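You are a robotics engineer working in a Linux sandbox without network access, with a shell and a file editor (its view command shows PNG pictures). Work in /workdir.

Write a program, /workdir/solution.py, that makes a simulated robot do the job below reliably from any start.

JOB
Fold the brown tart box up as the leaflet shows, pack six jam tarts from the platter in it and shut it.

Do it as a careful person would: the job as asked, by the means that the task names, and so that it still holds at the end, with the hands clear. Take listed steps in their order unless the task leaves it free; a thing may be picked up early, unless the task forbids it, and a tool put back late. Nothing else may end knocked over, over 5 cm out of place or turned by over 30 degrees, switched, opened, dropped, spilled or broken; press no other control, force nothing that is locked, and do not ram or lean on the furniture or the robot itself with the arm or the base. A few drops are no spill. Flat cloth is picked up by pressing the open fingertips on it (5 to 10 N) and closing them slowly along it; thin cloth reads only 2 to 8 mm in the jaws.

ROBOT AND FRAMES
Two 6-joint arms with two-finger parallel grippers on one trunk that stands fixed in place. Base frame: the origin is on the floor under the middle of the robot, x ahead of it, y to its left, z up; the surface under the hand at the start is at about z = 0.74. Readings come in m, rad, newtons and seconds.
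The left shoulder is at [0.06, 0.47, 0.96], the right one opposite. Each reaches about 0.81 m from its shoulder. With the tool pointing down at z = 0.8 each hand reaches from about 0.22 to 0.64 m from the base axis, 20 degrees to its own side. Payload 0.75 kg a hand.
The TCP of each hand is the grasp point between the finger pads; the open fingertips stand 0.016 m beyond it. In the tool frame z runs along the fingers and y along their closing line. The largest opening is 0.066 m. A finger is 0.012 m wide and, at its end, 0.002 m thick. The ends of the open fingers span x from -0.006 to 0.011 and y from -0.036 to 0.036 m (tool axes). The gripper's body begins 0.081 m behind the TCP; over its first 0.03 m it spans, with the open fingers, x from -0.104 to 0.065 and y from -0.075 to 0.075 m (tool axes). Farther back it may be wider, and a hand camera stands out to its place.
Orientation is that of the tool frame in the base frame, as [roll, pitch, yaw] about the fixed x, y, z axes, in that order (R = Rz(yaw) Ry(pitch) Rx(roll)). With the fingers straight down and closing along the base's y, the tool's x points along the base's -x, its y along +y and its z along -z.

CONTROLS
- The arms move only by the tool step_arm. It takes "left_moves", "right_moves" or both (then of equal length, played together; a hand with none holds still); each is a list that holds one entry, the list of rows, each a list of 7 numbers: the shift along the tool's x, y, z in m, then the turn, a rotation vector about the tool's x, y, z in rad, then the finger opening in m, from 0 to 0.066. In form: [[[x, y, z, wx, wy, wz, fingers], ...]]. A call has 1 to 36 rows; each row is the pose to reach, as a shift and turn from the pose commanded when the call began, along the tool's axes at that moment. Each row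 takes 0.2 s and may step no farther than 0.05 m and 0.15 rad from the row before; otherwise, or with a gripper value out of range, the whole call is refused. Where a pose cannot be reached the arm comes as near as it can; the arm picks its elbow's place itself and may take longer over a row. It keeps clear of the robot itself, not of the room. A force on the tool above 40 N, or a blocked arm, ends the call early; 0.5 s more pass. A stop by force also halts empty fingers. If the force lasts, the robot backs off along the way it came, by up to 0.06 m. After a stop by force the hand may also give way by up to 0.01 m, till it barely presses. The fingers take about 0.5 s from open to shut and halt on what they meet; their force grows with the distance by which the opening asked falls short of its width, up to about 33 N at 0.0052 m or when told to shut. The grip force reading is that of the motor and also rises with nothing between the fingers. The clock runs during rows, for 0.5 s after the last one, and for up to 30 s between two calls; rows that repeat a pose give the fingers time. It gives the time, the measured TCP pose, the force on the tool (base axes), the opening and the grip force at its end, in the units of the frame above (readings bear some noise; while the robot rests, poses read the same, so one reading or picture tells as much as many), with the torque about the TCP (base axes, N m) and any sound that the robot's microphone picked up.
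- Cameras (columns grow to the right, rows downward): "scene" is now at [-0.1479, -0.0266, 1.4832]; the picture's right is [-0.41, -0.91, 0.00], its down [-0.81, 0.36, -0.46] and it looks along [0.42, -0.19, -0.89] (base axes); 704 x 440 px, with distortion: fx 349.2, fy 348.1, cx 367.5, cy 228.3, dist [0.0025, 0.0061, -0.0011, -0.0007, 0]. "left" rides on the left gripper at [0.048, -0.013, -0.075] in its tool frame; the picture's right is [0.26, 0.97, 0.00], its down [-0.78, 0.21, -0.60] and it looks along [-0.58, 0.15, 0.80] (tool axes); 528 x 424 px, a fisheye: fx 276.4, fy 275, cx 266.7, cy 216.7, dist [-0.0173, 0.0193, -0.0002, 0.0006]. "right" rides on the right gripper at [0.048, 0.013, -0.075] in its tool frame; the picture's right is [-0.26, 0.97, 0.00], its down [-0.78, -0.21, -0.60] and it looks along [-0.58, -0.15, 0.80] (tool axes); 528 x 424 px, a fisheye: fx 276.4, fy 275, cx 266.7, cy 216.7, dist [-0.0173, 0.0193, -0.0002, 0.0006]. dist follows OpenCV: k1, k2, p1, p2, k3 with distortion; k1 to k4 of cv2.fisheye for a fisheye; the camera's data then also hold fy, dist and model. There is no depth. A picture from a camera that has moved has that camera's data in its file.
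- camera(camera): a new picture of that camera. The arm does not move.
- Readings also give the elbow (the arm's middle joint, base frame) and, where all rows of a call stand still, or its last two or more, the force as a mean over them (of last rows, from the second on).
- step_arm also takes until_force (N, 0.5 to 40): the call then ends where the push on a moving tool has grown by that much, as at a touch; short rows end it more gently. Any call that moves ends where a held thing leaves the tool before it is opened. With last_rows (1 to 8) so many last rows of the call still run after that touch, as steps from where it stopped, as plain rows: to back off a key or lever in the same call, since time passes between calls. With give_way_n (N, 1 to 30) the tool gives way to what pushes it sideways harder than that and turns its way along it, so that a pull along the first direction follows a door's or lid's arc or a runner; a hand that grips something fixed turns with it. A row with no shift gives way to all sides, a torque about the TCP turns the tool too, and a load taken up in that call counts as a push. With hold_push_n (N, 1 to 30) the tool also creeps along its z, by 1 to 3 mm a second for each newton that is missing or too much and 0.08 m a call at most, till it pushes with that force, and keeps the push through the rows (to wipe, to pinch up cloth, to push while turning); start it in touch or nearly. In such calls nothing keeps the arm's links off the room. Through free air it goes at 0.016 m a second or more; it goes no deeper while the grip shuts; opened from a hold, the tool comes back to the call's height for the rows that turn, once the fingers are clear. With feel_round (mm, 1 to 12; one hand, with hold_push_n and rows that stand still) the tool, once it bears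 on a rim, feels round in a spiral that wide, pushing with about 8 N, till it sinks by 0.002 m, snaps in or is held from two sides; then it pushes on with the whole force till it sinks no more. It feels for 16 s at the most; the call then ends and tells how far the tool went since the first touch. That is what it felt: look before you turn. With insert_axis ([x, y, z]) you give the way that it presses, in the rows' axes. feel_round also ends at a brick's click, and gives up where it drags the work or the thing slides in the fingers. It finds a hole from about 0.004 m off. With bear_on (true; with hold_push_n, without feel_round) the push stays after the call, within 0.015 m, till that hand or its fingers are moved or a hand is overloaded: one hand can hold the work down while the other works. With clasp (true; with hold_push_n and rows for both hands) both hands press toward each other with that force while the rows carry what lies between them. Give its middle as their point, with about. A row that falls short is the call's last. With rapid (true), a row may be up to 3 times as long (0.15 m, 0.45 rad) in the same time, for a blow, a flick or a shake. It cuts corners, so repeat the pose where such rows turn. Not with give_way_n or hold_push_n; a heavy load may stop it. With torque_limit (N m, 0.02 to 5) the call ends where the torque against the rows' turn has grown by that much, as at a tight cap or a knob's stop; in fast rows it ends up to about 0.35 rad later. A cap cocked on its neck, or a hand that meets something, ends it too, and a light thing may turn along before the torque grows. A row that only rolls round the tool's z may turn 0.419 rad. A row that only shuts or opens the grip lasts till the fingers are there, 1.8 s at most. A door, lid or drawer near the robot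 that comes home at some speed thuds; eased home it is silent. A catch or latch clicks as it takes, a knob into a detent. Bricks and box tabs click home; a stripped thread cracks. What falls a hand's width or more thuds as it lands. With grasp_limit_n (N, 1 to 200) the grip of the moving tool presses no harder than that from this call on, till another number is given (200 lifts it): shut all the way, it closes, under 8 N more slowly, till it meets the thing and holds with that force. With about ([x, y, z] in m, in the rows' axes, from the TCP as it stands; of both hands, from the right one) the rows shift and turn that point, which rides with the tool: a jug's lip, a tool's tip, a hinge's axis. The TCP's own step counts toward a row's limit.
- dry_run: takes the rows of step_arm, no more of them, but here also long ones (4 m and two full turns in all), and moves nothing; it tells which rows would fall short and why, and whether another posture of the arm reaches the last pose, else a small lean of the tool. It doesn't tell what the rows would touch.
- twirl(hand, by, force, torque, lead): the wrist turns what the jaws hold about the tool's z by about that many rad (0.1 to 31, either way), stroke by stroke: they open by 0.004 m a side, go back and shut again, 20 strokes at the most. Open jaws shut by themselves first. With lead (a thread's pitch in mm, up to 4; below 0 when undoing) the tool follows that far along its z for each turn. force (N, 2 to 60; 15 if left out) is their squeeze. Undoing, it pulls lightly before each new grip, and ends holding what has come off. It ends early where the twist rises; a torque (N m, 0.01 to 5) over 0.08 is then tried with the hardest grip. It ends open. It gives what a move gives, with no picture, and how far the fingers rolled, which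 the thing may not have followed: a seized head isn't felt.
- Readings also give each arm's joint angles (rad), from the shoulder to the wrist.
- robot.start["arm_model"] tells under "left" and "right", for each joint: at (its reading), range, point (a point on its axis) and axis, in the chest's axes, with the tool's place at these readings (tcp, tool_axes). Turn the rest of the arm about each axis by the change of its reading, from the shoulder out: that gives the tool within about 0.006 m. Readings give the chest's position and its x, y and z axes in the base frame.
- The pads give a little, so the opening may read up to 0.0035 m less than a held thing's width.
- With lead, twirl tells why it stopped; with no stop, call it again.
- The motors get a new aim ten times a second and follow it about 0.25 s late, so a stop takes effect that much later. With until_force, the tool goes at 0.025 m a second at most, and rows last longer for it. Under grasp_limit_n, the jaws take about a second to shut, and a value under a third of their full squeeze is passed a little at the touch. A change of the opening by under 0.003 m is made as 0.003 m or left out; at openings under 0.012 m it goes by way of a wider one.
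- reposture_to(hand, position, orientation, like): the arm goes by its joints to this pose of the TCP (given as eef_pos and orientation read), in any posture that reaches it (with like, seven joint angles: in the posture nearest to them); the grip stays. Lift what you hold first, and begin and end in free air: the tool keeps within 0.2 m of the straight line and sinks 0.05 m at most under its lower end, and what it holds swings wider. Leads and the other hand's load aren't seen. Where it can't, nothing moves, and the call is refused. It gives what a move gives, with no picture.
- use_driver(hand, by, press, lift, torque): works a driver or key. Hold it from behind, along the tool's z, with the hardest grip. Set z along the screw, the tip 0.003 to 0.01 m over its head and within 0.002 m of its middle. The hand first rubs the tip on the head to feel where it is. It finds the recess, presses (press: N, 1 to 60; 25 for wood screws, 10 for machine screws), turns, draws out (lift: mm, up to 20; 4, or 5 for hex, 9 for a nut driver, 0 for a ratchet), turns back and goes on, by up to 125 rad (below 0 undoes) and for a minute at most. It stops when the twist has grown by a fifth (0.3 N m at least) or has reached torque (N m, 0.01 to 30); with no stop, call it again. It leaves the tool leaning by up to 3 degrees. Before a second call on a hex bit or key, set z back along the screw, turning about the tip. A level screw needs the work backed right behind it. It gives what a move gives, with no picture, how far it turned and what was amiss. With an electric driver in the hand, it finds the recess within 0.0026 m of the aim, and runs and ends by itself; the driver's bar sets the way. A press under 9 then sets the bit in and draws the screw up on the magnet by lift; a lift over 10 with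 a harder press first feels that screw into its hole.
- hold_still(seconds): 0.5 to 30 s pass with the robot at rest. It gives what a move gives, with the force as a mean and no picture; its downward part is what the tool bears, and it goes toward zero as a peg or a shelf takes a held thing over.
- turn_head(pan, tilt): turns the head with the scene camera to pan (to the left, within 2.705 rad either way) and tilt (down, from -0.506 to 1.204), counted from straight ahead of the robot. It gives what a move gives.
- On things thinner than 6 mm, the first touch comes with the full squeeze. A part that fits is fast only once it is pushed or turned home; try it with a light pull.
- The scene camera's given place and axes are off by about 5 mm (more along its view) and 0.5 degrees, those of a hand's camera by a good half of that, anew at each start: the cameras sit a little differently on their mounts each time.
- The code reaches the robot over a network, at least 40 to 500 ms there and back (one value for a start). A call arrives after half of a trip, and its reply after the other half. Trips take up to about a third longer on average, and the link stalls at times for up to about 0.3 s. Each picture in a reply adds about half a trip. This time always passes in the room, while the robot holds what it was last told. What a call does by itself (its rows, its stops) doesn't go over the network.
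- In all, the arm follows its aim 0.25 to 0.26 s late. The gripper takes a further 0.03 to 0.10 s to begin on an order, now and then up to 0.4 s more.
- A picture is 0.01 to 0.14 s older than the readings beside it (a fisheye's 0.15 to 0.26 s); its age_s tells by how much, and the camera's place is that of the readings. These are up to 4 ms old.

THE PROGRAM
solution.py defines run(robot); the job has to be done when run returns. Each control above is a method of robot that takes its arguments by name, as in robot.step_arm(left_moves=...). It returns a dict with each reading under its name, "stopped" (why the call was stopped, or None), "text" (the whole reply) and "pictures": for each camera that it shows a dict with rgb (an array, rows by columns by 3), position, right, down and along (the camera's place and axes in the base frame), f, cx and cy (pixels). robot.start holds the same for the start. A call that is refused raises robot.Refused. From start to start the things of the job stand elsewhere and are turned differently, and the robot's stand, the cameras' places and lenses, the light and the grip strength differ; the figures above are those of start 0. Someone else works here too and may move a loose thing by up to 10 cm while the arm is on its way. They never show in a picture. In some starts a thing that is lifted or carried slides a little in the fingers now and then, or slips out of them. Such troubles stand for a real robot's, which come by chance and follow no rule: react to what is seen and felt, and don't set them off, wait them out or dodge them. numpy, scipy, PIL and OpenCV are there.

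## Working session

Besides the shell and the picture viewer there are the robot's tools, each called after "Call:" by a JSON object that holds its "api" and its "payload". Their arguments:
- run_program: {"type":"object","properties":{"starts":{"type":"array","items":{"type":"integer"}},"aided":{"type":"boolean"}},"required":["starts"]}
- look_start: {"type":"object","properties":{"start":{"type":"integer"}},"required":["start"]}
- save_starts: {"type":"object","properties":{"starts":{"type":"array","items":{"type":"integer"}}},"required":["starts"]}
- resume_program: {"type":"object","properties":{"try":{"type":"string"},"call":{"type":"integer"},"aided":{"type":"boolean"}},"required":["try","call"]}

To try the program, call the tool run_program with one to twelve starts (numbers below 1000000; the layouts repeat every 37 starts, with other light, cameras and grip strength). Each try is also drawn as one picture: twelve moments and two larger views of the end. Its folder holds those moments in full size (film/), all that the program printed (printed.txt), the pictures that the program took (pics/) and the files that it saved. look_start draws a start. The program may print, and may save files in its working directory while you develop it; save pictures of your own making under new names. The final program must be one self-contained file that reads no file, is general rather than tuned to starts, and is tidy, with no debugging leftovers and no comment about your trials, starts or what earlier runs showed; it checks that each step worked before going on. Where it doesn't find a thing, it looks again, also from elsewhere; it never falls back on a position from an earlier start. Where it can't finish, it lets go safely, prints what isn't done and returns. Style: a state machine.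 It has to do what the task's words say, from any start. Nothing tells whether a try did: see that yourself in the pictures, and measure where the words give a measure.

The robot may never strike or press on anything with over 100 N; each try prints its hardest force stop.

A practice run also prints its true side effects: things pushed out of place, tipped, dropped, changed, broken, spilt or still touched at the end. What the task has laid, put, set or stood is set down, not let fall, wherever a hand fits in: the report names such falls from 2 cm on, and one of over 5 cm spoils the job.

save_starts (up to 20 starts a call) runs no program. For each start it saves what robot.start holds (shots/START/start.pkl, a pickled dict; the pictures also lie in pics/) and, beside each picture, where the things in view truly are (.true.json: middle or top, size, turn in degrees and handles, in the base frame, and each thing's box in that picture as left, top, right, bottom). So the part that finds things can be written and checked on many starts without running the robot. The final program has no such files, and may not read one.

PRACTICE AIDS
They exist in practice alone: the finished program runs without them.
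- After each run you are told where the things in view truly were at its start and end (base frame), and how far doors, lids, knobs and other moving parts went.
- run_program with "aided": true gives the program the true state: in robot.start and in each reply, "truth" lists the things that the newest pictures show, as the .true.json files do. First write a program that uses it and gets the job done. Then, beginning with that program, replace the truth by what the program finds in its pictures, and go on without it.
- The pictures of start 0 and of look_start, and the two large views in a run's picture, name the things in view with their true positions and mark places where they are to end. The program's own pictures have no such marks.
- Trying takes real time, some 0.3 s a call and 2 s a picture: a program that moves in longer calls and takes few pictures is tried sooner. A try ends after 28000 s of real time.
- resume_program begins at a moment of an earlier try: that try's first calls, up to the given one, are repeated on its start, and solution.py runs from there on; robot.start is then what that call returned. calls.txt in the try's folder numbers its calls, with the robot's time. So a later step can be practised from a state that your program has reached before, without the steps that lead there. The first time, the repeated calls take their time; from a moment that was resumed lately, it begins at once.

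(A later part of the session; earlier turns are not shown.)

```bash
cd /workdir; cat src/m_lid.py; cat src/l_front.py
```

```text
# ---------------------------------------------------------------- the lid's wings and flap

RAISED = {"back": 25, "lid": -2}        # about how the lid stands once its crease is broken


def brace_reach(lean=26):
    """The left fingertips, wide apart, on the front wall's top."""
    point = (-20, 100.5 - 5.15 * cosd(lean), 46 + 5.15 * sind(lean))
    hold = Hold(point, (0, -sind(lean), -cosd(lean)), EX, 64, push=PIN)
    return Reach("left", [hold.drawn_back(70), hold], ways=(-1,))


def held_fold(panel, point, along, angles, stages):
    """Holds that grip a panel as it stands and carry it through stages of the folds."""
    holds = [on_panel(panel, angles, point, along)]
    for stage in stages:
        total = sum(abs(stage[fold] - angles.get(fold, 0)) for fold in stage)
        for t in [*steps(0, 1, 6 / max(total, 6)), 1]:
            part = {fold: (1 - t) * angles.get(fold, 0) + t * stage[fold] for fold in stage}
            holds.append(on_panel(panel, {**angles, **part}, point, along))
        angles = {**angles, **stage}
    return holds


def wing_twist(s):
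    """Folding a wing in the air, from its end, far enough for it to be hemmed."""
    wing = SIDES[s] + " wing"
    return lambda angles: held_fold(wing, (s * (WING_X + 26), -310, 0), (-sind(10), cosd(10), 0), angles,
                                    [{"back": 45, wing: 10}, {wing: 114}, {wing: 57, "back": angles["back"]}])


def flap_fold(angles):
    """Folding the flap only so far that it will still press on the front wall and keep the lid shut."""
    return held_fold("flap", (20, -355, 0), EY, angles,
                     [{"flap": 40}, {"back": 10, "flap": 75}, {"flap": 102}, {"flap": 56, "back": 14}])


def lid_lift(angles):
    """Raising the lid by its far wing, so that it stands off the table."""
    return held_fold("far wing", (WING_X + 20, -255, 0), (-cosd(50), sind(50), 0), angles, [{"back": 88}, {"back": 24}])


def held_reach(holds):
    first = holds[0].opened(28)
    return Reach("right", [first.drawn_back(50), first] + holds[4::5])


def fold_by_grip(scene, holds_for, results):
    """Grips a panel of the lid, carries it through its holds and lets go; `results` are the folds to expect."""
    work = Work(scene, held_reach(holds_for(scene.angles)))
    work.approach(holds_for(scene.angles)[0].opened(28).drawn_back(50))
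    holds = holds_for(scene.angles)
    work.arrive(holds[0].opened(28))
    work.take_card(holds[0])
    scene.expect(results)
    work.carry(holds[1:])
    work.let_go(28, 55)
    scene.look("right", 3 * MM)


def hem_hold(s, angle, push=PIN, z=3.5, extra=0):
    """One fingertip pins the lid, the other presses the wing over."""
    skew = -20 * (s > 0)
    tip, edge = (radius * heading(angle) + 1.5 * heading(angle - 90) + (40, -1.5) for radius in (25, 35.5))
    lean = min(np.arctan2(tip[1], tip[0]) / DEG, np.interp(angle, (70, 120), (4, 36)))
    width = (edge if angle < 90 + lean else tip) @ heading(lean)
    hold = Seam(s * WING_X, -255, s * EX).hold(-40, z + 5 * abs(sind(skew)), lean, min(66, width + extra), push=push)
    return hold.swung(hold.middle, hold.axes[:, 1], skew)


def hem_reach(s):
    return Reach("right", [hem_hold(s, 57, 0, 110, 9), hem_hold(s, 57, extra=9), hem_hold(s, 120), hem_hold(s, 174)])


def hem_wing(scene, s, most):
    """Presses a wing nearly flat onto the lid, so that it stays square and finds its way into the tray."""
    wing = SIDES[s] + " wing"
    work = Work(scene, hem_reach(s))
    work.approach(hem_hold(s, scene.angles[wing], 0, 110, 9))
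    angle = min(scene.angles[wing], 85)
    work.do([hem_hold(s, angle, 0, 8, 9)], step=0.012)
    scene.expect({"back": (1, 4), "lid": (0, 2)})
    work.do([hem_hold(s, angle, 0, 4, 9)] + [hem_hold(s, angle, extra=9)] * 2
            + [hem_hold(s, a) for a in steps(angle, most, 4)], rest=2)
    scene.expect({wing: (90, 9)})
    work.do([hem_hold(s, a) for a in steps(most, 85, 7)]
            + [hem_hold(s, 85, push, z, 9) for push, z in ((PIN / 2, 3.5), (0, 6), (0, 100))], rest=2)
    scene.look("right", 3 * MM)


LID_REACHES = ([brace_reach(), held_reach(flap_fold(RAISED)), held_reach(lid_lift({"far wing": 92}))]
               + [reach for s in SIDES for reach in (held_reach(wing_twist(s)(RAISED)), hem_reach(s))])

# ---------------------------------------------------------------- shutting the lid
# `swing` is the lid's whole turn from flat: 90 when upright and 180 when shut.

CLEAR_OF_FLAP = 40      # how far the left hand leans out for the flap to pass it


def lid_frame(swing, bent=0):
    """The lid's hinge, the way along the lid and its outer face's normal; the back wall rises first."""
    back = min(swing - bent, 90)
    return (np.array([0, BACK_Y - 43.4 * cosd(back), 1.5 + 43.4 * sind(back)]),
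            np.array([0, -cosd(swing), sind(swing)]), np.array([0, -sind(swing), -cosd(swing)]))


def behind_lid(swing, gap=0, bent=0):
    """The right fingertips pushing the lid from behind; its own hinge may be bent already."""
    (hinge, along, normal), dip = lid_frame(swing, bent), np.interp(swing, (20, 180), (38, 85))
    radius, x = np.interp(swing, (110, 150), (168, 130)), np.interp(swing, (90, 150), (0, 40))
    fingers = unit([-np.tan(10 * DEG), cosd(dip), -sind(dip)])
    gap += (1.5 + (193.5 - radius) * np.tan(np.clip(dip + 22 - swing, 0, 50) * DEG)
            + 5 * abs(tool_axes(fingers, EX)[:, 0] @ normal))
    return Hold(hinge + radius * along + x * EX + gap * normal, fingers, EX, 24)


def over_flap(swing, radius, gap=0, push=0, width=40):
    """One left fingertip on the lid, the other in front of the flap at a radius from the lid's hinge."""
    (hinge, along, normal), (fingers, closing) = lid_frame(swing), leaning(20, 12)
    tip = hinge + (radius - width * closing @ along) * along + (2.5 + gap) * normal - 35 * EX
    return Hold(tip, fingers, closing, width, -1, push=push)


def backstop(gap):
    return Hold((-30, BACK_Y - 6.2 - gap, 32), (0, sind(25), -cosd(25)), EX, 60)


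def shut_reaches(first=12, bent=0):
    """The right hand behind the lid, the left one over the flap, the right one behind the back wall."""
    behind = [behind_lid(a, 0, bent) for a in np.linspace(first, 158, 5)]
    return [Reach("right", [behind[0].drawn_back(50)] + behind),
            Reach("left", [over_flap(158, 224, 8).moved((0, 15, 25)), over_flap(165, 222), over_flap(172, 178),
                           over_flap(180, 214)]),
            Reach("right", [backstop(15).drawn_back(60), backstop(0)])]


def swing_lid_over(scene):
    """The right hand swings the lid over, the left one takes it, the right one backs the box; returns both."""
    bent = max(0, scene.angles["lid"])
    first = max(12, scene.angles["back"] + bent - 8)
    reaches = shut_reaches(first, bent)
    right = Work(scene, reaches[0])
    right.approach(reaches[0].holds[0])
    right.arrive(reaches[0].holds[1])
    scene.expect({"back": (90, 1.5 + bent / 10), "lid": (68, 5), "flap": (scene.angles["flap"], 6)})
    right.do([behind_lid(a, 0, bent) for a in steps(first, 146, 5)])
    scene.let_box_go()
    right.do([behind_lid(a) for a in steps(146, 158, 4)])
    left = Work(scene, reaches[1])
    left.approach(reaches[1].holds[0])
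    if scene.angles["back"] + scene.angles["lid"] < 148:
        raise Trouble("the lid didn't come over")
    left.arrive(over_flap(158, 224, 8))
    left.do([over_flap(a, 222) for a in (158, 162, 165)])
    right.do([behind_lid(158, 15), behind_lid(158).moved((0, -40, 50))])
    scene.expect({"lid": (76, 3)})
    right = Work(scene, reaches[2])
    right.approach(reaches[2].holds[0], look=False)
    right.arrive(backstop(8))
    right.do([backstop(0)])
    return left, right


def tuck_flap(left):
    """Bends the flap in and lowers it behind the front wall; True once it is in."""
    offset = np.zeros(3)
    for radius in (188, 185, 182, 179):
        for r in (radius + 12, radius + 3, radius, radius)[2 * (radius < 188):]:
            hold = over_flap(165, r)
            left.do([hold.moved(offset)], step=0.005)
            offset = np.clip(offset + 0.9 * (hold.middle - left.fingertip()) * (1, 1, 0), -25, 25)
        left.do([over_flap(a, radius).moved(offset) for a in steps(165, 172.5, 1.1)])
        if left.fingertip()[2] < left.last.middle[2] + 6:
            return True
        left.do([over_flap(165, radius).moved(offset)], step=0.01)
    return False


def press_lid_home(left, swing=172.5):
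    left.do([over_flap(swing, 214)], step=0.008)
    left.do([over_flap(a, 214) for a in steps(swing, 180, 2)] + [over_flap(180, 214, push=20)] * 2, rest=2)
    left.do([over_flap(180, 214, 3), over_flap(180, 214, 3).moved((0, 30, 80))], rest=2)


def on_lid(z, push=0):
    """The left fingertips on the lid's front end."""
    return Hold((-35, 70, z), (sind(12), -sind(20), -cosd(20)), EX, 50, push=push)


def lid_press_reach():
    return Reach("left", [on_lid(150).moved(50 * EY), on_lid(85), on_lid(44)])


def press_lid_again(work):
    work.do([on_lid(85), on_lid(46)] + [on_lid(44, 20)] * 2 + [on_lid(48), on_lid(110)], rest=2, step=0.012)
# ---------------------------------------------------------------- the double front wall

# The left hand rolls the curled flap up and over with one fingertip, pushes the near side wall in with the other,
# and then turns about the first until it stands astride the wall.  A row holds the front, top and inner folds,
# the fingertip's radius on the inner wall and its x, the hand's lean outward and sideways, its twist, the opening,
# the push on the inner wall and the push across the box.
ROLL = np.array([(15, 1, 57, 20, -66, 37, 10, 2, 66, 0, 0),
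                 (19, 3, 75, 20, -66, 33, 16, 6, 66, 2, 0),
                 (32, 5, 84, 20, -66, 26, 26, 13, 66, 3.5, 0),
                 (60, 6, 87, 20, -65, 16, 34, 18, 66, 4, 0),
                 (61, 6, 87, 20, -62, 16, 36, 18, 42, 4, 1.2),
                 (90, 6, 88, 20, -62, 16, 34, 18, 42, 5, 1.2),
                 (90, 9, 105, 22, -62, 17, 28, 20, 41, 7, 1.2),
                 (90, 9, 107, 23, -62, 18, 24, 15, 62, 7, 0),
                 (90, 9, 107, 23, -62, 22, 18, -30, 66, 7, 0),
                 (90, 9, 107, 23, -62, 26, 14, -90, 66, 7, 0),
                 (90, 9, 110, 23, -62, 27, 14, -90, 34, 7, 0)])
# Then it closes on the wall: the top and inner folds, the radius, the leans, the outer pad's gap and the push.
TUCK = np.array([(9, 110, 25, 27, 14, 4, 7), (15, 130, 26, 22, 15, 1, 8), (30, 135, 26, 13, 18, 0, 8),
                 (57, 123, 26, 5, 21, 1, 7), (57, 123, 22, 4, 21, 1, 10)])


def on_inner_wall(front, top, inner, radius):
    """The y and z of a point on the inner wall's outer face."""
    total = front + top + inner
    return ((FRONT_Y, 1.5) + 43 * heading(front) + 6.8 * heading(front + top) + radius * heading(total)
            + 1.5 * heading(total - 90))


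def roll_hold(front, top, inner, radius, x, out, side, twist, width, push, across, lead=0):
    total = front + top + inner
    along, closing = -unit([-np.tan(side * DEG), np.tan(out * DEG), 1]), rot_z(twist * DEG) @ EX
    normal = np.r_[0, heading(total - 90)]
    tip = np.r_[x, on_inner_wall(front, top, inner, radius)]
    tip += (lead + 5 * abs(tool_axes(along, closing)[:, 0] @ normal)) * normal
    return Hold(tip, along, closing, width, 1, push=np.r_[across, push * heading(min(total + 78, 262))])


def tuck_hold(top, inner, radius, out, side, gap, push):
    (y, z), (along, closing) = on_inner_wall(90, top, inner, radius), leaning(out, side)
    return Hold((-62, y, z), along, -closing, (FRONT_Y + 1.5 + gap - y) / cosd(out), 1, push=-push * EZ)


def astride(width, x=-50, z=9, gap=0, out=7, side=23, **options):
    """The left fingers astride the front wall, with the outer pad's end at a gap from it."""
    along, closing = leaning(out, side)
    return Hold((x, FRONT_Y + 1.5 + gap, z), along, -closing, width, -1, **options)


def ridge_hold(z, push=0):
    """Both right fingertips side by side on the front wall's top."""
    return Hold((48, FRONT_Y - 4.7, z), -unit([np.tan(6 * DEG), np.tan(2 * DEG), 1]), rot_z(122 * DEG) @ EY, 12,
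                push=push)


def far_side_reach(y, lean):
    first = side_hold(1, 78, y, lean, 13).opened(26)
    return Reach("right", [first.drawn_back(55), first, side_hold(1, 91, y, lean, 13)])


FAR_SIDE = Choice(far_side_reach, ((-35, -18), (-45, -25), (-30, -35)))


def front_reaches():
    """The right hand on the far side wall, the left one on the front flap, the right one on the ridge."""
    first = roll_hold(*ROLL[0], lead=12)
    return [FAR_SIDE,
            Reach("left", [first.drawn_back(55), first] + [roll_hold(*row) for row in ROLL[2:]]
                  + [tuck_hold(*TUCK[-1]), astride(38, gap=6), astride(30, gap=6).drawn_back(70)]),
            Reach("right", [ridge_hold(100), ridge_hold(45)])]


def through(rows, hold, count=5):
    return [hold(*row) for a, b in zip(rows, rows[1:]) for row in [*blend(a, b, count), b]]


def roll_rows(angles):
    """The rows of the roll, begun from the folds as they stand."""
    rows = ROLL.copy()
    rows[0, :3] = [angles[fold] for fold in ("front", "top", "inner")]
    rows[1:, :3] = np.maximum(rows[1:, :3], rows[0, :3] + (2, 0, 8))
    for lean in (5, 6, 7):
        rows[:3, lean] = np.interp(rows[:3, :3].sum(1), ROLL[:4, :3].sum(1), ROLL[:4, lean])
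    return rows


def roll_front_wall(scene):
    """Raises the front wall over the ears and folds its inner wall down; returns the left hand, which clamps both."""
    grip, reach = FAR_SIDE.pick(scene)

    def far_side_hold(angle):
        return side_hold(1, angle, *grip, 13, push=36)

    scene.park("left")
    right, side = Work(scene, reach), max(scene.angles["far side"] + 4, 75)
    first = far_side_hold(min(side, scene.angles["far side"] + 8))
    right.approach(first.opened(26).drawn_back(55))
    right.arrive(first.opened(26))
    right.take_card(first)
    right.do([far_side_hold(side)] * 2, rest=2)

    left = Work(scene, front_reaches()[1])
    left.approach(roll_hold(*roll_rows(scene.angles)[0], lead=12).drawn_back(55))
    rows = roll_rows(scene.angles)
    left.arrive(roll_hold(*rows[0], lead=12))
    scene.expect({"front": (50, 15), "top": (15, 15), "inner": (70, 18), "near side": (scene.angles["near side"], 6),
                  **{ear_name(s, 1): (scene.angles[ear_name(s, 1)] + 4, 6) for s in SIDES}})
    left.do(through(rows[:4], roll_hold, 4))
    right.frame = left.frame
    right.do([far_side_hold(a) for a in steps(side, 91, 5)])
    lag = 0.0       # how much farther in the hand is sent, so that its fingertip stays well on the inner wall
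    for part, count in ((rows[3:6], 4), (rows[5:7], 4), (rows[6:9], 5), (rows[8:], 5)):
        holds = through(part, roll_hold, count)
        left.do([hold.moved(-lag * EY) for hold in holds])
        miss = left.fingertip() - holds[-1].middle
        if miss[2] < -8:
            raise Slip("the left hand slid off the inner wall")
        lag = np.clip(lag + miss[1] + 2, 0, 7)
    left.do(through(TUCK[:4], tuck_hold), 12)
    last = tuck_hold(*TUCK[-1])
    left.do([last.but(grip=19)] * 2 + [last.but(grip=0)] * 5)
    for _ in range(5):
        if left.width > 10.5:
            left.do([last.but(grip=0)] * 5)
    if not 7 < left.width < 17:
        raise Trouble("the inner wall didn't fold down against the front wall")
    right.do([far_side_hold(90)], rest=0)
    right.let_go(26, 55)
    scene.expect({"front": (90, 1), "top": (55, 3), "inner": (123, 3), "far side": (88, 2), "near side": (87, 2),
                  "far front ear": (90, 1), "near front ear": (90, 1)})
    return left


class RidgePress:
    """The right hand pressing on the front wall's narrow top, steered so that it stays there."""

    def __init__(self, scene):
        self.work, self.offset = Work(scene, front_reaches()[2]), np.zeros(3)
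        self.work.approach(ridge_hold(100), look=False)

    def land(self):
        self.work.look(5 * MM)
        self.work.arrive(ridge_hold(57))
        self.offset[:] = 0
        self.press(12, 22, 30)

    def press(self, *pushes):
        for push in pushes:
            hold = ridge_hold(47.5, push)
            self.work.do([hold.moved(self.offset)] * 2)
            tip = self.work.fingertip()
            if tip[2] < 42:
                self.work.do([hold.but(push=0).moved(-8 * EY), ridge_hold(100)], rest=2)
                raise Slip("the right hand slid off the front wall")
            self.offset[:2] = np.clip(self.offset[:2] - 0.8 * (tip - hold.middle)[:2], -5, 5)

    def lift(self):
        self.work.do([ridge_hold(47.5, 16).moved(self.offset), ridge_hold(52), ridge_hold(100)], rest=2)


def latch_front_wall(scene, left):
    """Works the tabs down into their slots; True once they have clicked home.

    While the right hand presses, each squeeze of the left brings the tabs over the slots and each easing lets
    them sink."""
    ridge, firm = RidgePress(scene), astride(9.8, out=3, grip=0)
    scene.rig.heard = ""
    for landing in range(3):
        try:
            ridge.land()
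            left.frame = scene.frame
            if landing == 0:
                width = left.width + 6
                left.do([astride(width, -62, 24, out=4, side=21)] * 3)
                left.do([astride(width, x, z, 1, 3, push=-5 * EZ) for x, z in ((-56, 16), (-50, 9))], rest=2)
            for pushes in ((37, 44), (44,), (48,), (52,), (52,)):
                if "click" not in scene.rig.heard:
                    left.do([firm] * 6)
                    ridge.press(*pushes)
                    left.do([astride(12, out=3)] * 4)
            if "click" in scene.rig.heard:
                left.do([astride(30, gap=8)] * 3)
                ridge.press(48, 54)
                ridge.lift()
                left.do([astride(30, gap=8).drawn_back(70)], rest=2)
                return True
            left.do([firm] * 6)
            ridge.lift()
        except Slip:
            left.do([left.last.but(grip=0)] * 4)
    return False
```

```bash
cd /workdir; cat src/h_holds.py; cat src/i_scene.py
```

```text
# ---------------------------------------------------------------- holds
# A hold is a place of the hand in the box's frame: in mm and degrees, with z counted from the table.

PIN = 32            # the push that pins the card to the table; friction in the joints takes about 12 N of it
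FIRM = 200          # the hardest grip
REACH = 0.597       # from the shoulder to the wrist
BASE = table_frame((0, 0, 0))


def sind(angle):
    return np.sin(angle * DEG)


def cosd(angle):
    return np.cos(angle * DEG)


def heading(angle):
    return np.array([cosd(angle), sind(angle)])


def steps(start, end, size):
    """Even steps from one value to another, without the first."""
    return np.linspace(start, end, max(1, int(np.ceil(abs(end - start) / size - 1e-9))) + 1)[1:]


def blend(start, end, count):
    """Even steps from one row of values to another, both included."""
    return np.linspace(np.array(start, float), np.array(end, float), count + 1)


class Hold:
    def __init__(self, point, along, closing, width, finger=0, grip=None, push=0):
        """`point` is the end of the pad ahead (1) or behind (-1) along `closing`, or the middle (0).

        `grip` is the opening asked for, if not `width`; `push` is a force, or just its downward part."""
        self.axes = tool_axes(np.asarray(along, float), np.asarray(closing, float))
        self.middle = np.asarray(point, float) - finger * width / 2 * self.axes[:, 1]
        self.width = width
        self.grip = width if grip is None else grip
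        self.push = push

    def pose(self, frame, turned):
        axes = frame[1] @ self.axes * [turned, turned, 1]
        return frame[0] + frame[1] @ self.middle * MM - axes @ TIP_CENTRE, axes

    def but(self, **changes):
        hold = copy.copy(self)
        vars(hold).update(changes)
        return hold

    def moved(self, shift):
        return self.but(middle=self.middle + shift)

    def drawn_back(self, distance):
        return self.moved(-distance * self.axes[:, 2]).but(push=0)

    def opened(self, width):
        return self.but(width=width, grip=width, push=0)

    def swung(self, pivot, axis, angle):
        turn = rot(axis * angle * DEG)
        return self.but(axes=turn @ self.axes, middle=pivot + turn @ (self.middle - pivot))


class Seam:
    """The upright plane across a crease that lies on the table: u runs outward from the crease."""

    def __init__(self, x, y, out, length=0.0):
        self.origin, self.out, self.length = np.array([x, y, 0.0]), np.asarray(out, float), length

    def point(self, u, z):
        return self.origin + u * self.out + z * EZ

    def toward(self, angle):
        return cosd(angle) * self.out + sind(angle) * EZ

    def hold(self, u, z, lean, width, **options):
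        """The inner fingertip at (u, z), with the hand leaning inward."""
        return Hold(self.point(u, z), self.toward(lean - 90), self.toward(lean), width, -1, **options)

    def on_flap(self, angle, radius, crease=None, **options):
        """The fingers shut on the faces of the flap, with their ends at a radius from the crease."""
        crease = self.point(0, 1.5) if crease is None else crease
        return Hold(crease + radius * self.toward(angle), -self.toward(angle), self.toward(angle - 90), 3,
                    grip=0, **options)


def on_panel(name, angles, point, along, **options):
    """The fingers shut on the faces of a panel; the point and their direction are given as it lies flat."""
    r, t = panel_poses((np.zeros(3), np.eye(3)), angles)[name]
    return Hold(r @ point + t / MM, r @ along, r @ EZ, 3, grip=0, **options)


def side_hold(s, angle, y, lean, radius, **options):
    """The fingers shut on a side wall from above, the wrist leaning toward the front."""
    return on_panel(SIDES[s] + " side", {SIDES[s] + " side": angle}, (s * (SIDE_X + radius), y, 0),
                    (-s * cosd(lean), -sind(lean), 0), **options)


def leaning(out, side):
    """Axes for fingers that close along y, with the wrist leaning out over the front and toward the near side."""
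    turn = rot(-out * DEG * EX)
    return -(cosd(side) * turn @ EZ - sind(side) * EX), turn @ EY


class Reach:
    """The holds that outline a piece of work for one hand, and the ways round that the hand may take."""

    def __init__(self, hand, holds, ways=(1, -1)):
        self.hand, self.holds, self.ways = hand, holds, ways

    def posture(self, frame, blocks, other=None, near=None, spare=0.0, gap=0.004):
        """The way round and the posture in which the hand gets through best: (score, turned, joints) or None."""
        hand, best = self.hand, None
        for turned in self.ways:
            corners = [hold.pose(frame, turned) for hold in self.holds]
            if max(np.linalg.norm(p - WRIST_TO_TCP * r[:, 2] - shoulder(hand)) for p, r in corners) > REACH - spare:
                continue
            poses, widths = corners[:1], [self.holds[0].width * MM]
            for a, b, hold in zip(corners, corners[1:], self.holds[1:]):
                poses += line(a, b, 0.06, 0.18)
                widths += [hold.width * MM] * (len(poses) - len(widths))
            path = follow(hand, inverse(hand, *poses[0]), poses)
            if path is None or np.array(path)[:, 4].min() < 0.18 + 4 * spare:
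                continue
            slack, room = min(map(joint_margin, path)), clearance(hand, path, widths, blocks, other).min()
            if slack > 0.04 + 4 * spare and room > gap + spare:
                score = min(slack, 0.3) + 10 * min(room, 0.035) - 0.1 * abs(np.array(path)[:, 3]).max()
                score -= 0 if near is None else 0.04 * abs(path[0] - near).max()
                if best is None or score > best[0]:
                    best = (score, turned, path[0])
        return best


class Choice:
    """Ways to do one piece of work, the best first; each is a row of arguments for `reach_for`."""

    def __init__(self, reach_for, ways):
        self.ways, self.reaches = ways, [reach_for(*way) for way in ways]

    def posture(self, *arguments, **options):
        return next(filter(None, (reach.posture(*arguments, **options) for reach in self.reaches)), None)

    def pick(self, scene):
        """The way to take where the box stands now, and its reach."""
        options = list(zip(self.ways, self.reaches))
        return next((option for spare in (0.004, 0) for option in options
                     if option[1].posture(scene.frame, scene.obstacles, spare=spare)), options[0])


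class Work:
    """One hand at one piece of work."""

    def __init__(self, scene, reach, frame=None, blocks=None):
        self.scene, self.rig, self.hand = scene, scene.rig, reach.hand
        self.arm = self.rig.arms[self.hand]
        self.frame = scene.frame if frame is None else frame
        blocks = scene.obstacles if blocks is None else blocks
        other = scene.other_arm(self.hand)
        best = (reach.posture(self.frame, blocks, other, self.arm.aimed_joints)
                or reach.posture(self.frame, blocks, other, self.arm.aimed_joints, gap=-0.004))
        if best is None:
            raise Trouble(f"the {self.hand} hand can't work there")
        _, self.turned, self.posture = best
        self.last = reach.holds[0]

    @property
    def width(self):
        return self.arm.width / MM

    def fingertip(self, finger=0):
        """Where the end of a pad truly is."""
        position, axes = self.arm.pose
        tip = position + axes @ (TIP_CENTRE + finger * self.turned * self.arm.width / 2 * EY)
        return (tip - self.frame[0]) @ self.frame[1] / MM

    def approach(self, hold, look=True):
        """Travels to a hold in free air, and looks at the box from there."""
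        goal = inverse(self.hand, *hold.pose(self.frame, self.turned), self.posture)
        self.scene.travel(self.hand, goal, hold.grip * MM)
        self.last = hold
        if look:
            self.look()

    def look(self, spread=2 * MM):
        self.scene.look(self.hand, spread)
        frame = self.scene.frame
        if np.linalg.norm(frame[0] - self.frame[0]) + 0.2 * np.linalg.norm(frame[1][0] - self.frame[1][0]) > 0.04:
            raise Trouble("the box isn't where it was")
        self.frame = frame

    def reaches(self, hold):
        return follow(self.hand, self.arm.aimed_joints, [hold.pose(self.frame, self.turned)]) is not None

    def path(self, holds, step):
        poses, extras, last = [], [], self.arm.aimed_pose
        for hold in holds:
            poses += line(last, hold.pose(self.frame, self.turned), step, 0.12)
            push = hold.push if np.isscalar(hold.push) else self.frame[1] @ hold.push
            extras += [(hold.grip * MM, push)] * (len(poses) - len(extras))
            last = poses[-1]
        joints = follow(self.hand, self.arm.aimed_joints, poses)
        if joints is None:
            raise Trouble(f"the {self.hand} hand can't reach its work")
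        return [(q, *extra) for q, extra in zip(joints, extras)]

    def do(self, holds, squeeze=FIRM, rest=1, step=0.025):
        """Goes through the holds.  Returns False if it stopped because a held thing left the fingers."""
        stopped = self.rig.play({self.hand: self.path(holds, step)}, rest, grasp_limit_n=squeeze)
        self.last = holds[-1]
        if stopped and "left the tool" not in stopped:
            raise Trouble(f"the {self.hand} hand was stopped ({stopped})")
        return not stopped

    def carry(self, holds, squeeze=FIRM, rest=1, step=0.025):
        """Goes through holds in which the fingers have to keep what they hold."""
        if not self.do(holds, squeeze, rest, step):
            raise Trouble(f"the {self.hand} hand lost its hold")

    def arrive(self, hold):
        """Goes to a hold that touches nothing, exactly."""
        self.do([hold])
        self.rig.settle(self.hand)

    def clamp(self, holds):
        """Goes through holds in which the fingers shut, and waits for them.  Returns whether they hold a panel."""
        self.do(holds, rest=2)
        if self.width > 4:
            self.do(holds[-1:] * 3)
        return 0.8 < self.width < 6.5

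    def take_card(self, hold):
        """Shuts the fingers on a panel that stands between them."""
        if not self.clamp([hold.but(push=0)] * 3):
            raise Trouble(f"the {self.hand} hand missed the card")

    def let_go(self, width=24, distance=70):
        hold = self.last.opened(width)
        ease = [self.last.but(push=self.last.push / 2), self.last.but(push=0)] if np.any(self.last.push) else []
        self.do(ease + [hold] * 3 + [hold.drawn_back(distance)], rest=2)

    def lift_off(self, distance=80):
        """Takes the push off fingertips that press on something, and draws them back."""
        self.do([self.last.but(push=self.last.push / 2), self.last.moved(4 * EZ).but(push=0),
                 self.last.moved(4 * EZ).drawn_back(distance)], rest=2)
# ---------------------------------------------------------------- what stands on the table

PARK = {hand: inverse(hand, np.array([0.30, 0.47 * SIDE[hand], 1.07]), DOWN) for hand in HANDS}
GAZES = ((0.42, -0.14), (0.42, -0.4), (0.42, 0.12))         # spots on the bench that the head turns to
REFOLD = {"top": 3, "lid": 4}       # how much less than the other folds these may change unforeseen


class Scene:
    """The box, the things around it, and the ways between them."""

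    def __init__(self, robot):
        self.rig = Rig(robot)
        self.estimate = self.rig.estimate
        self.platter = self.leaflet = None
        self.tarts = []
        self.pushed = set()     # the things that have been pushed aside
        self.bench_from = (0.245, -0.72)        # the box is safe on the bench this near and this far to the right
        self.clamp = None       # the left hand's work while it holds the front wall together
        self.stage = None       # the stage of the work that the box has been placed for
        self.cramped = False    # whether no one place suits all of that stage
        self.steady = None      # the left hand's work while it holds the box down, and the count of stops before it

    @property
    def frame(self):
        return table_frame(self.estimate.place)

    @property
    def angles(self):
        return self.estimate.angles

    @property
    def things(self):
        """What stands on the bench beside the box."""
        return ([thing for thing in (self.platter, self.leaflet) if thing]
                + [Tart(spot) for spot in self.tarts if not self.holds(spot)])

    @property
    def obstacles(self):
        return [SHOULDER_PLATE] + self.things + [Tart(spot) for spot in self.tarts if self.holds(spot)]

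    def holds(self, spot):
        """Whether a spot lies within the box."""
        return abs(self.in_box_frame(spot)[:2]).max() < 90

    def in_box_frame(self, point):
        origin, axes = self.frame
        return (point - origin) @ axes / MM

    def expect(self, folds):
        """Takes note of the angle that each of some folds is about to have, and by how much it may differ."""
        for fold, (angle, spread) in folds.items():
            self.estimate.expect(fold, angle, spread)

    def other_arm(self, hand):
        arm = self.rig.arms[OTHER[hand]]
        return arm_points(arm.hand, arm.true_joints, arm.width)

    def travel(self, hand, goal, grip=None):
        arm = self.rig.arms[hand]
        blocks = self.obstacles + [TABLE] + box_blocks(self.estimate.poses())
        route = find_route(hand, arm.aimed_joints, goal, max(arm.width, grip or 0), blocks, self.other_arm(hand))
        stopped = self.rig.play({hand: [(q, grip, 0) for q in route]}, rest=2, grasp_limit_n=FIRM)
        if stopped:
            raise Trouble(f"the {hand} hand was stopped on its way ({stopped})")

    def park(self, *hands):
        if "left" in hands:
            self.let_box_go()
        for hand in hands:
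            if abs(self.rig.arms[hand].aimed_joints - PARK[hand]).max() > 0.2:
                self.travel(hand, PARK[hand], OPEN)

    def let_box_go(self):
        if self.steady:
            (work, _), self.steady = self.steady, None
            work.lift_off(90)

    def withdraw(self):
        """Lets go of everything and draws both hands back, whatever they were doing."""
        self.steady = None
        for hand in HANDS[::-1]:
            arm = self.rig.arms[hand]
            position, axes = arm.pose
            if position[2] > TABLE_Z + 0.14 and arm.squeeze < 2:
                continue
            arm.aim = arm.joints.copy()
            grip = min(OPEN, arm.width + 0.018)
            path = [(arm.aimed_joints, grip, 0)] * 3
            for shift in (0.02 * EZ - 0.07 * axes[:, 2], -0.07 * axes[:, 2], 0.06 * EZ, 0.02 * EZ):
                way = follow(hand, arm.aimed_joints, line((position, axes), (position + shift, axes), 0.015))
                if way:
                    path += [(q, grip, 0) for q in way]
                    break
            for _ in range(2):
                if not self.rig.play({hand: path}, rest=2, grasp_limit_n=FIRM):
                    break
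        for hand, arm in self.rig.arms.items():
            if arm.pose[0][2] > TABLE_Z + 0.06:
                self.rig.reposture(hand, arm.aimed_joints)

    def see_things(self, picture):
        """Places the platter, its tarts and the leaflet, as far as a picture shows them plainly."""
        score, centre, yaw = find_platter(picture)
        if score > 0.55:
            self.platter = Block((*centre, TABLE_Z), rot_z(yaw), (*PLATTER_HALF, PLATTER_HEIGHT))
            spots = find_tarts(picture, centre - 0.17, centre + 0.17, TABLE_Z + PLATTER_HEIGHT)
            self.tarts = [spot for spot in spots if self.platter.distance(spot) < 0.005][:6]
        score, foot, yaw = find_leaflet(picture)
        if score > 0.25:
            axes, (width, height) = leaflet_axes(yaw), LEAFLET_SIZE
            self.leaflet = Block((*foot, TABLE_Z) + axes @ (0.045, 0, height / 2), axes,
                                 (0.05, width / 2 + 0.005, height / 2 + 0.005))

    def look(self, hand=None, spread=2 * MM):
        """Brings the box's place and folds up to date; it may have been pushed by about `spread`."""
        self.estimate.loosen_box(spread)
        doubts = {fold: self.estimate.doubt(fold) for fold in FOLDS}
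        pictures = [self.rig.picture(camera) for camera in ("scene", hand) if camera]
        fit = self.match(pictures)
        for gaze in GAZES:
            if fit:
                break
            self.withdraw()
            self.park(*HANDS)
            self.rig.turn_head(gaze)
            fit = self.match([self.rig.picture("scene")])
            self.rig.turn_head(GAZES[0])
            if fit and hand:
                raise Trouble("the box was out of sight")
        if not fit:
            raise Trouble("the box can't be found")
        fit = self.review(fit)
        for fold, doubt in doubts.items():
            if len(fit.pictures) == 1 and doubt > 4:        # the scene camera alone doesn't settle a fold
                self.expect({fold: (self.angles[fold], 0.8 * doubt)})
        self.estimate.last_seen = self.angles
        return fit

    def review(self, fit):
        """Looks over the whole range of each fold whose panel the pictures don't bear out."""
        estimate = self.estimate
        for fold in FOLDS:
            if fit.support(fold) < 0.3:
                found, angles = (estimate.x, estimate.cov), estimate.angles
                fit.undo()
                self.expect({name: (angles[name], 22) for name in carried_by(fold) if fit.support(name) < 0.3})
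                other = Fit(estimate, fit.pictures)
                if other.support(fold) > 0.45 and other.score > fit.score + 7:
                    fit = other
                else:
                    estimate.x, estimate.cov = found
        return fit

    def match(self, pictures):
        """Fits the box as it is expected, or else as moved or as folded otherwise; None if nothing fits."""
        estimate = self.estimate
        near = Fit(estimate, pictures)
        if len(pictures) > 1 and near.agreement()[1] < 0.5:
            near.undo()
            near = Fit(estimate, pictures[:1])
        if near.agreement()[0] > 0.75:
            return near
        best, found, share = near, (estimate.x, estimate.cov), np.nan_to_num(near.agreement()[0])
        for refold, shift in ((False, True), (True, False), (True, True)):
            misfits = [fold for fold in FOLDS if refold and best.agreement(carried_by(fold))[0] < 0.55]
            if share > 0.75 or refold and not misfits:
                break
            near.undo()
            if shift:
                estimate.put_box(search_box(estimate, pictures[0]), 5 * MM)
            for fold in misfits:
                estimate.expect(fold, estimate.angles[fold], max(estimate.doubt(fold), REFOLD.get(fold, 12)))
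            fit = Fit(estimate, pictures)
            if fit.agreement()[0] > max(0.55, share + 0.1):
                best, found, share = fit, (estimate.x, estimate.cov), fit.agreement()[0]
        if share > 0.5:
            estimate.x, estimate.cov = found
            return best
        near.undo()
        return None
```

```bash
cd /workdir; cat t/mock.py; cat t/tm.py; cat mk.py; grep -n "LEAFLET\|def leaflet_axes" -A3 src/d_things.py | head -60
```

```text
from common import *
import sol, traceback
L=pickle.load(open('/workdir/t/layouts.pkl','rb'))
START=pickle.load(open('/workdir/shots/3/start.pkl','rb'))
class Refused(Exception): pass
class Fake:
    Refused=Refused
    def __init__(s):
        s.start=START;s.clock=0;s.calls=0;s.pics=0
        s.q={h:np.delete(START[h+'_joint angles'],2) for h in HANDS}
        s.cmd={h:s.q[h]-SAG*gravity_torque(h,s.q[h]) for h in HANDS}
        s.w={h:.066 for h in HANDS};s.worst=0
    def reply(s,text=''):
        r={'stopped':None,'text':text}
        for h in HANDS:
            q=s.rig.arms[h].aim;p,R=forward(h,q)
            r.update({h+'_eef_pos':p,h+'_orientation':Rotation.from_matrix(R).as_euler('xyz'),h+'_joint angles':np.insert(q,2,0),h+'_ft_force':[0,0,20],h+'_torque':[0,0,0],h+'_grip_width':s.w[h],h+'_gripper_force':0})
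        return r
    def step_arm(s,left_moves=None,right_moves=None,**o):
        names=[f.name for f in traceback.extract_stack()]
        held=.042 if 'move_tart' in names else .003
        text='click'
        for h,m in(('left',left_moves),('right',right_moves)):
            if m is None: continue
            rows=np.array(m[0]);assert 1<=len(rows)<=36
            last=np.zeros(7);p0,r0=forward(h,s.cmd[h]);q=s.cmd[h]
            for row in rows:
                assert np.linalg.norm(row[:3]-last[:3])<=.05 and np.linalg.norm(rotvec(rot(last[3:6]).T@rot(row[3:6])))<=.15,(row,last)
                assert 0<=row[6]<=.066
                last=row;qq=inverse(h,p0+r0@row[:3],r0@rot(row[3:6]),q)
                if abs(qq-q).max()>.9: print('   big joint step',h,(qq-q).round(2),names[-6:-2])
                if np.linalg.norm(forward(h,qq)[0]-p0-r0@row[:3])>.001 or joint_margin(qq)<0: print('   unreachable',h,names[-6:-2])
                q=qq
            s.cmd[h]=s.rig.arms[h].command.copy()
            if abs(q-s.cmd[h]).max()>.02: print('   branch differs',h,q,s.cmd[h],names[-6:-2])
            s.w[h]=max(rows[-1,6],.0095 if h=='left' and ('roll_front_wall' in names or 'latch_front_wall' in names) else held)
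            if 'pinch_up' in names and o.get('grasp_limit_n',200)<50: s.w[h]=min(.066,rows[-1,6]+.009)
        s.clock+=.2*len(rows)+.8;s.calls+=1
        return s.reply(text)
    def reposture_to(s,hand,like,**k):
        s.cmd[hand]=np.delete(like,2);s.clock+=3;return s.reply()
    def turn_head(s,**k): s.clock+=1.5;return s.reply()
def mock(i,verbose=False):
    l=L[i];robot=Fake();job=Job(robot);scene=job.scene;robot.rig=scene.rig
    def see(self,picture=None):
        centre,yaw=l["platter"];self.platter=self.platter or Block((*centre,TABLE_Z),rot_z(yaw),(*PLATTER_HALF,PLATTER_HEIGHT))
        if not self.tarts: self.tarts=[t.copy() for t in l['tarts'][:6]]
        foot,yaw=l['leaflet'];axes,(width,height)=leaflet_axes(yaw),LEAFLET_SIZE
        self.leaflet=self.leaflet or Block((*foot,TABLE_Z)+axes@(0.045,0,height/2),axes,(0.05,width/2+0.005,height/2+0.005))
    def look(self,hand=None,spread=0): robot.pics+=1+bool(hand);robot.clock+=2
    Scene.see_things=see;Scene.look=look;Rig.picture=lambda s,c:None
    sol.find_blank=lambda p:(1,np.array(l['box'][0]),l['box'][1])
    class F:
        def __init__(s,*a): robot.pics+=2;robot.clock+=2
        def agreement(s): return [1,1]
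    sol.Fit=F;Estimate.fit_fingers=lambda *a:2
    sol.spot_tart=lambda scene,hand,spot:spot.copy()
    sol.find_all_tarts=lambda scene:scene.park(*HANDS);sol.lid_stands_open=lambda scene:False
    odrag=getattr(sol,'odrag',sol.move_box);sol.odrag=odrag;log=[]
    def drag(scene,target):
        log.append('%s(%.0f,%.0f,%.0f)'%(job.state.__name__[:6],target[0]*1e3,target[1]*1e3,target[2]/DEG));odrag(scene,target)
    sol.move_box=drag
    opush=getattr(sol,'opush',sol.push_aside);sol.opush=opush
    def push(scene,name):
        c=getattr(scene,name).centre.copy();opush(scene,name);d=getattr(scene,name).centre-c;log.append('PUSH%s%s'%(name[0],(d*1000).round()[:2]))
        if name=='platter': scene.tarts=[t+d for t in scene.tarts]
    sol.push_aside=push
    oinit=getattr(sol,'oinit',Work.__init__);sol.oinit=oinit
    def init(self,*a):
        oinit(self,*a)
        if self.posture[4]<0: log.append('[neg %s]'%traceback.extract_stack()[-2].name)
    Work.__init__=init
    t0=time.process_time()
    while job.state:
        st=job.state;t=time.process_time();c=robot.clock
        try: job.runs[st]+=1;job.state=st(scene)
        except Trouble as e:
            print(i,'FAIL',st.__name__,e,[f.name for f in traceback.extract_tb(e.__traceback__)][1:],' '.join(log),flush=True);return
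        if verbose: print('  ',st.__name__,'%.0f s robot, %.1f s cpu'%(robot.clock-c,time.process_time()-t))
        if job.runs[st]>40: print(i,'LOOP',st.__name__);return
    print(i,'ok clock %.0f cpu %.0f pics %d tartmoves %d'%(robot.clock,time.process_time()-t0,robot.pics,job.runs[place_tart]-1),' '.join(log),flush=True)
if __name__=='__main__':
    ids=eval(sys.argv[1])
    for i in ids: mock(i,len(ids)==1)
from common import *
import sol
for run in sys.argv[1:]:
  for f in sorted(glob.glob('/workdir/runs/%s/ck/*_place_tart.pkl'%run)):
    n,job=pickle.load(open(f,'rb'));sc=job.scene
    if all(packed(sc,s) for s in sc.tarts): continue
    try: m=next_move(sc)
    except Trouble as e: print(e);continue
    b=m.reach().posture(BASE,m.blocks(sc),gap=-1)
    P=sc.estimate.poses();B=dict(zip(P,box_blocks(P)))
    out=[]
    for h in (m.at_start(66),m.at_end(58,lift=1)):
        pts=hand_points(*h.pose(BASE,b[1]),h.width*MM)
        # dense fingers
        fin=np.array([(x0+(x1-x0)*t,y0+(y1-y0)*t,16.2-68.2*t) for t in np.linspace(0,1,30) for x0,x1 in ((-1,-29),(4,0),(9.3,26)) for y0,y1 in ((0,4),(3,26))])*MM+[0,h.width*MM/2,0]
        p,r=h.pose(BASE,b[1]);pts=p+np.vstack([fin,fin*[1,-1,1]])@r.T
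        d={k:B[k].distance(pts).min()*1000 for k in list(B)[1:]}
        out.append(' '.join('%s %.0f'%(k,v) for k,v in d.items() if v<10))
    print(run,n,m.hand,sc.in_box_frame(m.start)[:2].round(),sc.in_box_frame(m.end)[:2].round(),np.round((np.array(m.bearings)-sc.estimate.place[2])/DEG),m.lean,out)
"""python mk.py ['until expr'] ['hook code'] : writes a practice solution.py that runs the present sources under the harness"""
import glob,os,sys,shutil
n=len(glob.glob('/workdir/dev/v/*'));d='/workdir/dev/v/%03d'%n;os.makedirs(d)
os.system('python /workdir/build.py %s/sol.py'%d);[shutil.copy(f,d) for f in ['/workdir/dev/har.py']+glob.glob('/workdir/dev/x[0-9]*.py')]
until=sys.argv[1] if len(sys.argv)>1 and sys.argv[1] else 'False';hook=sys.argv[2] if len(sys.argv)>2 else 'pass'
open('/workdir/solution.py','w').write('import sys\nsys.path.insert(0,%r)\nimport har,sol\nfrom sol import *\ndef hook(job):\n    scene=job.scene\n    %s\ndef run(robot):\n    har.main(robot,lambda job: %s,hook)\n'%(d,hook.replace('\n','\n    '),until));print(d)
6:LEAFLET_SIZE, LEAFLET_LEAN = (0.42, 0.297), 18 * DEG
7-
8-
9-def bench_palette(picture):
--
58:def leaflet_axes(yaw):
59-    """Toward its back, along its foot and up its face."""
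60:    return rot_z(yaw) @ rot_y(LEAFLET_LEAN)
61-
62-
63-def find_leaflet(picture):
--
68:    (width, height), t = LEAFLET_SIZE, np.linspace(0.05, 0.95, 10)
69-
70-    def frame(inset):
71-        left, right, bottom, top = inset - width / 2, width / 2 - inset, inset, height - inset
```

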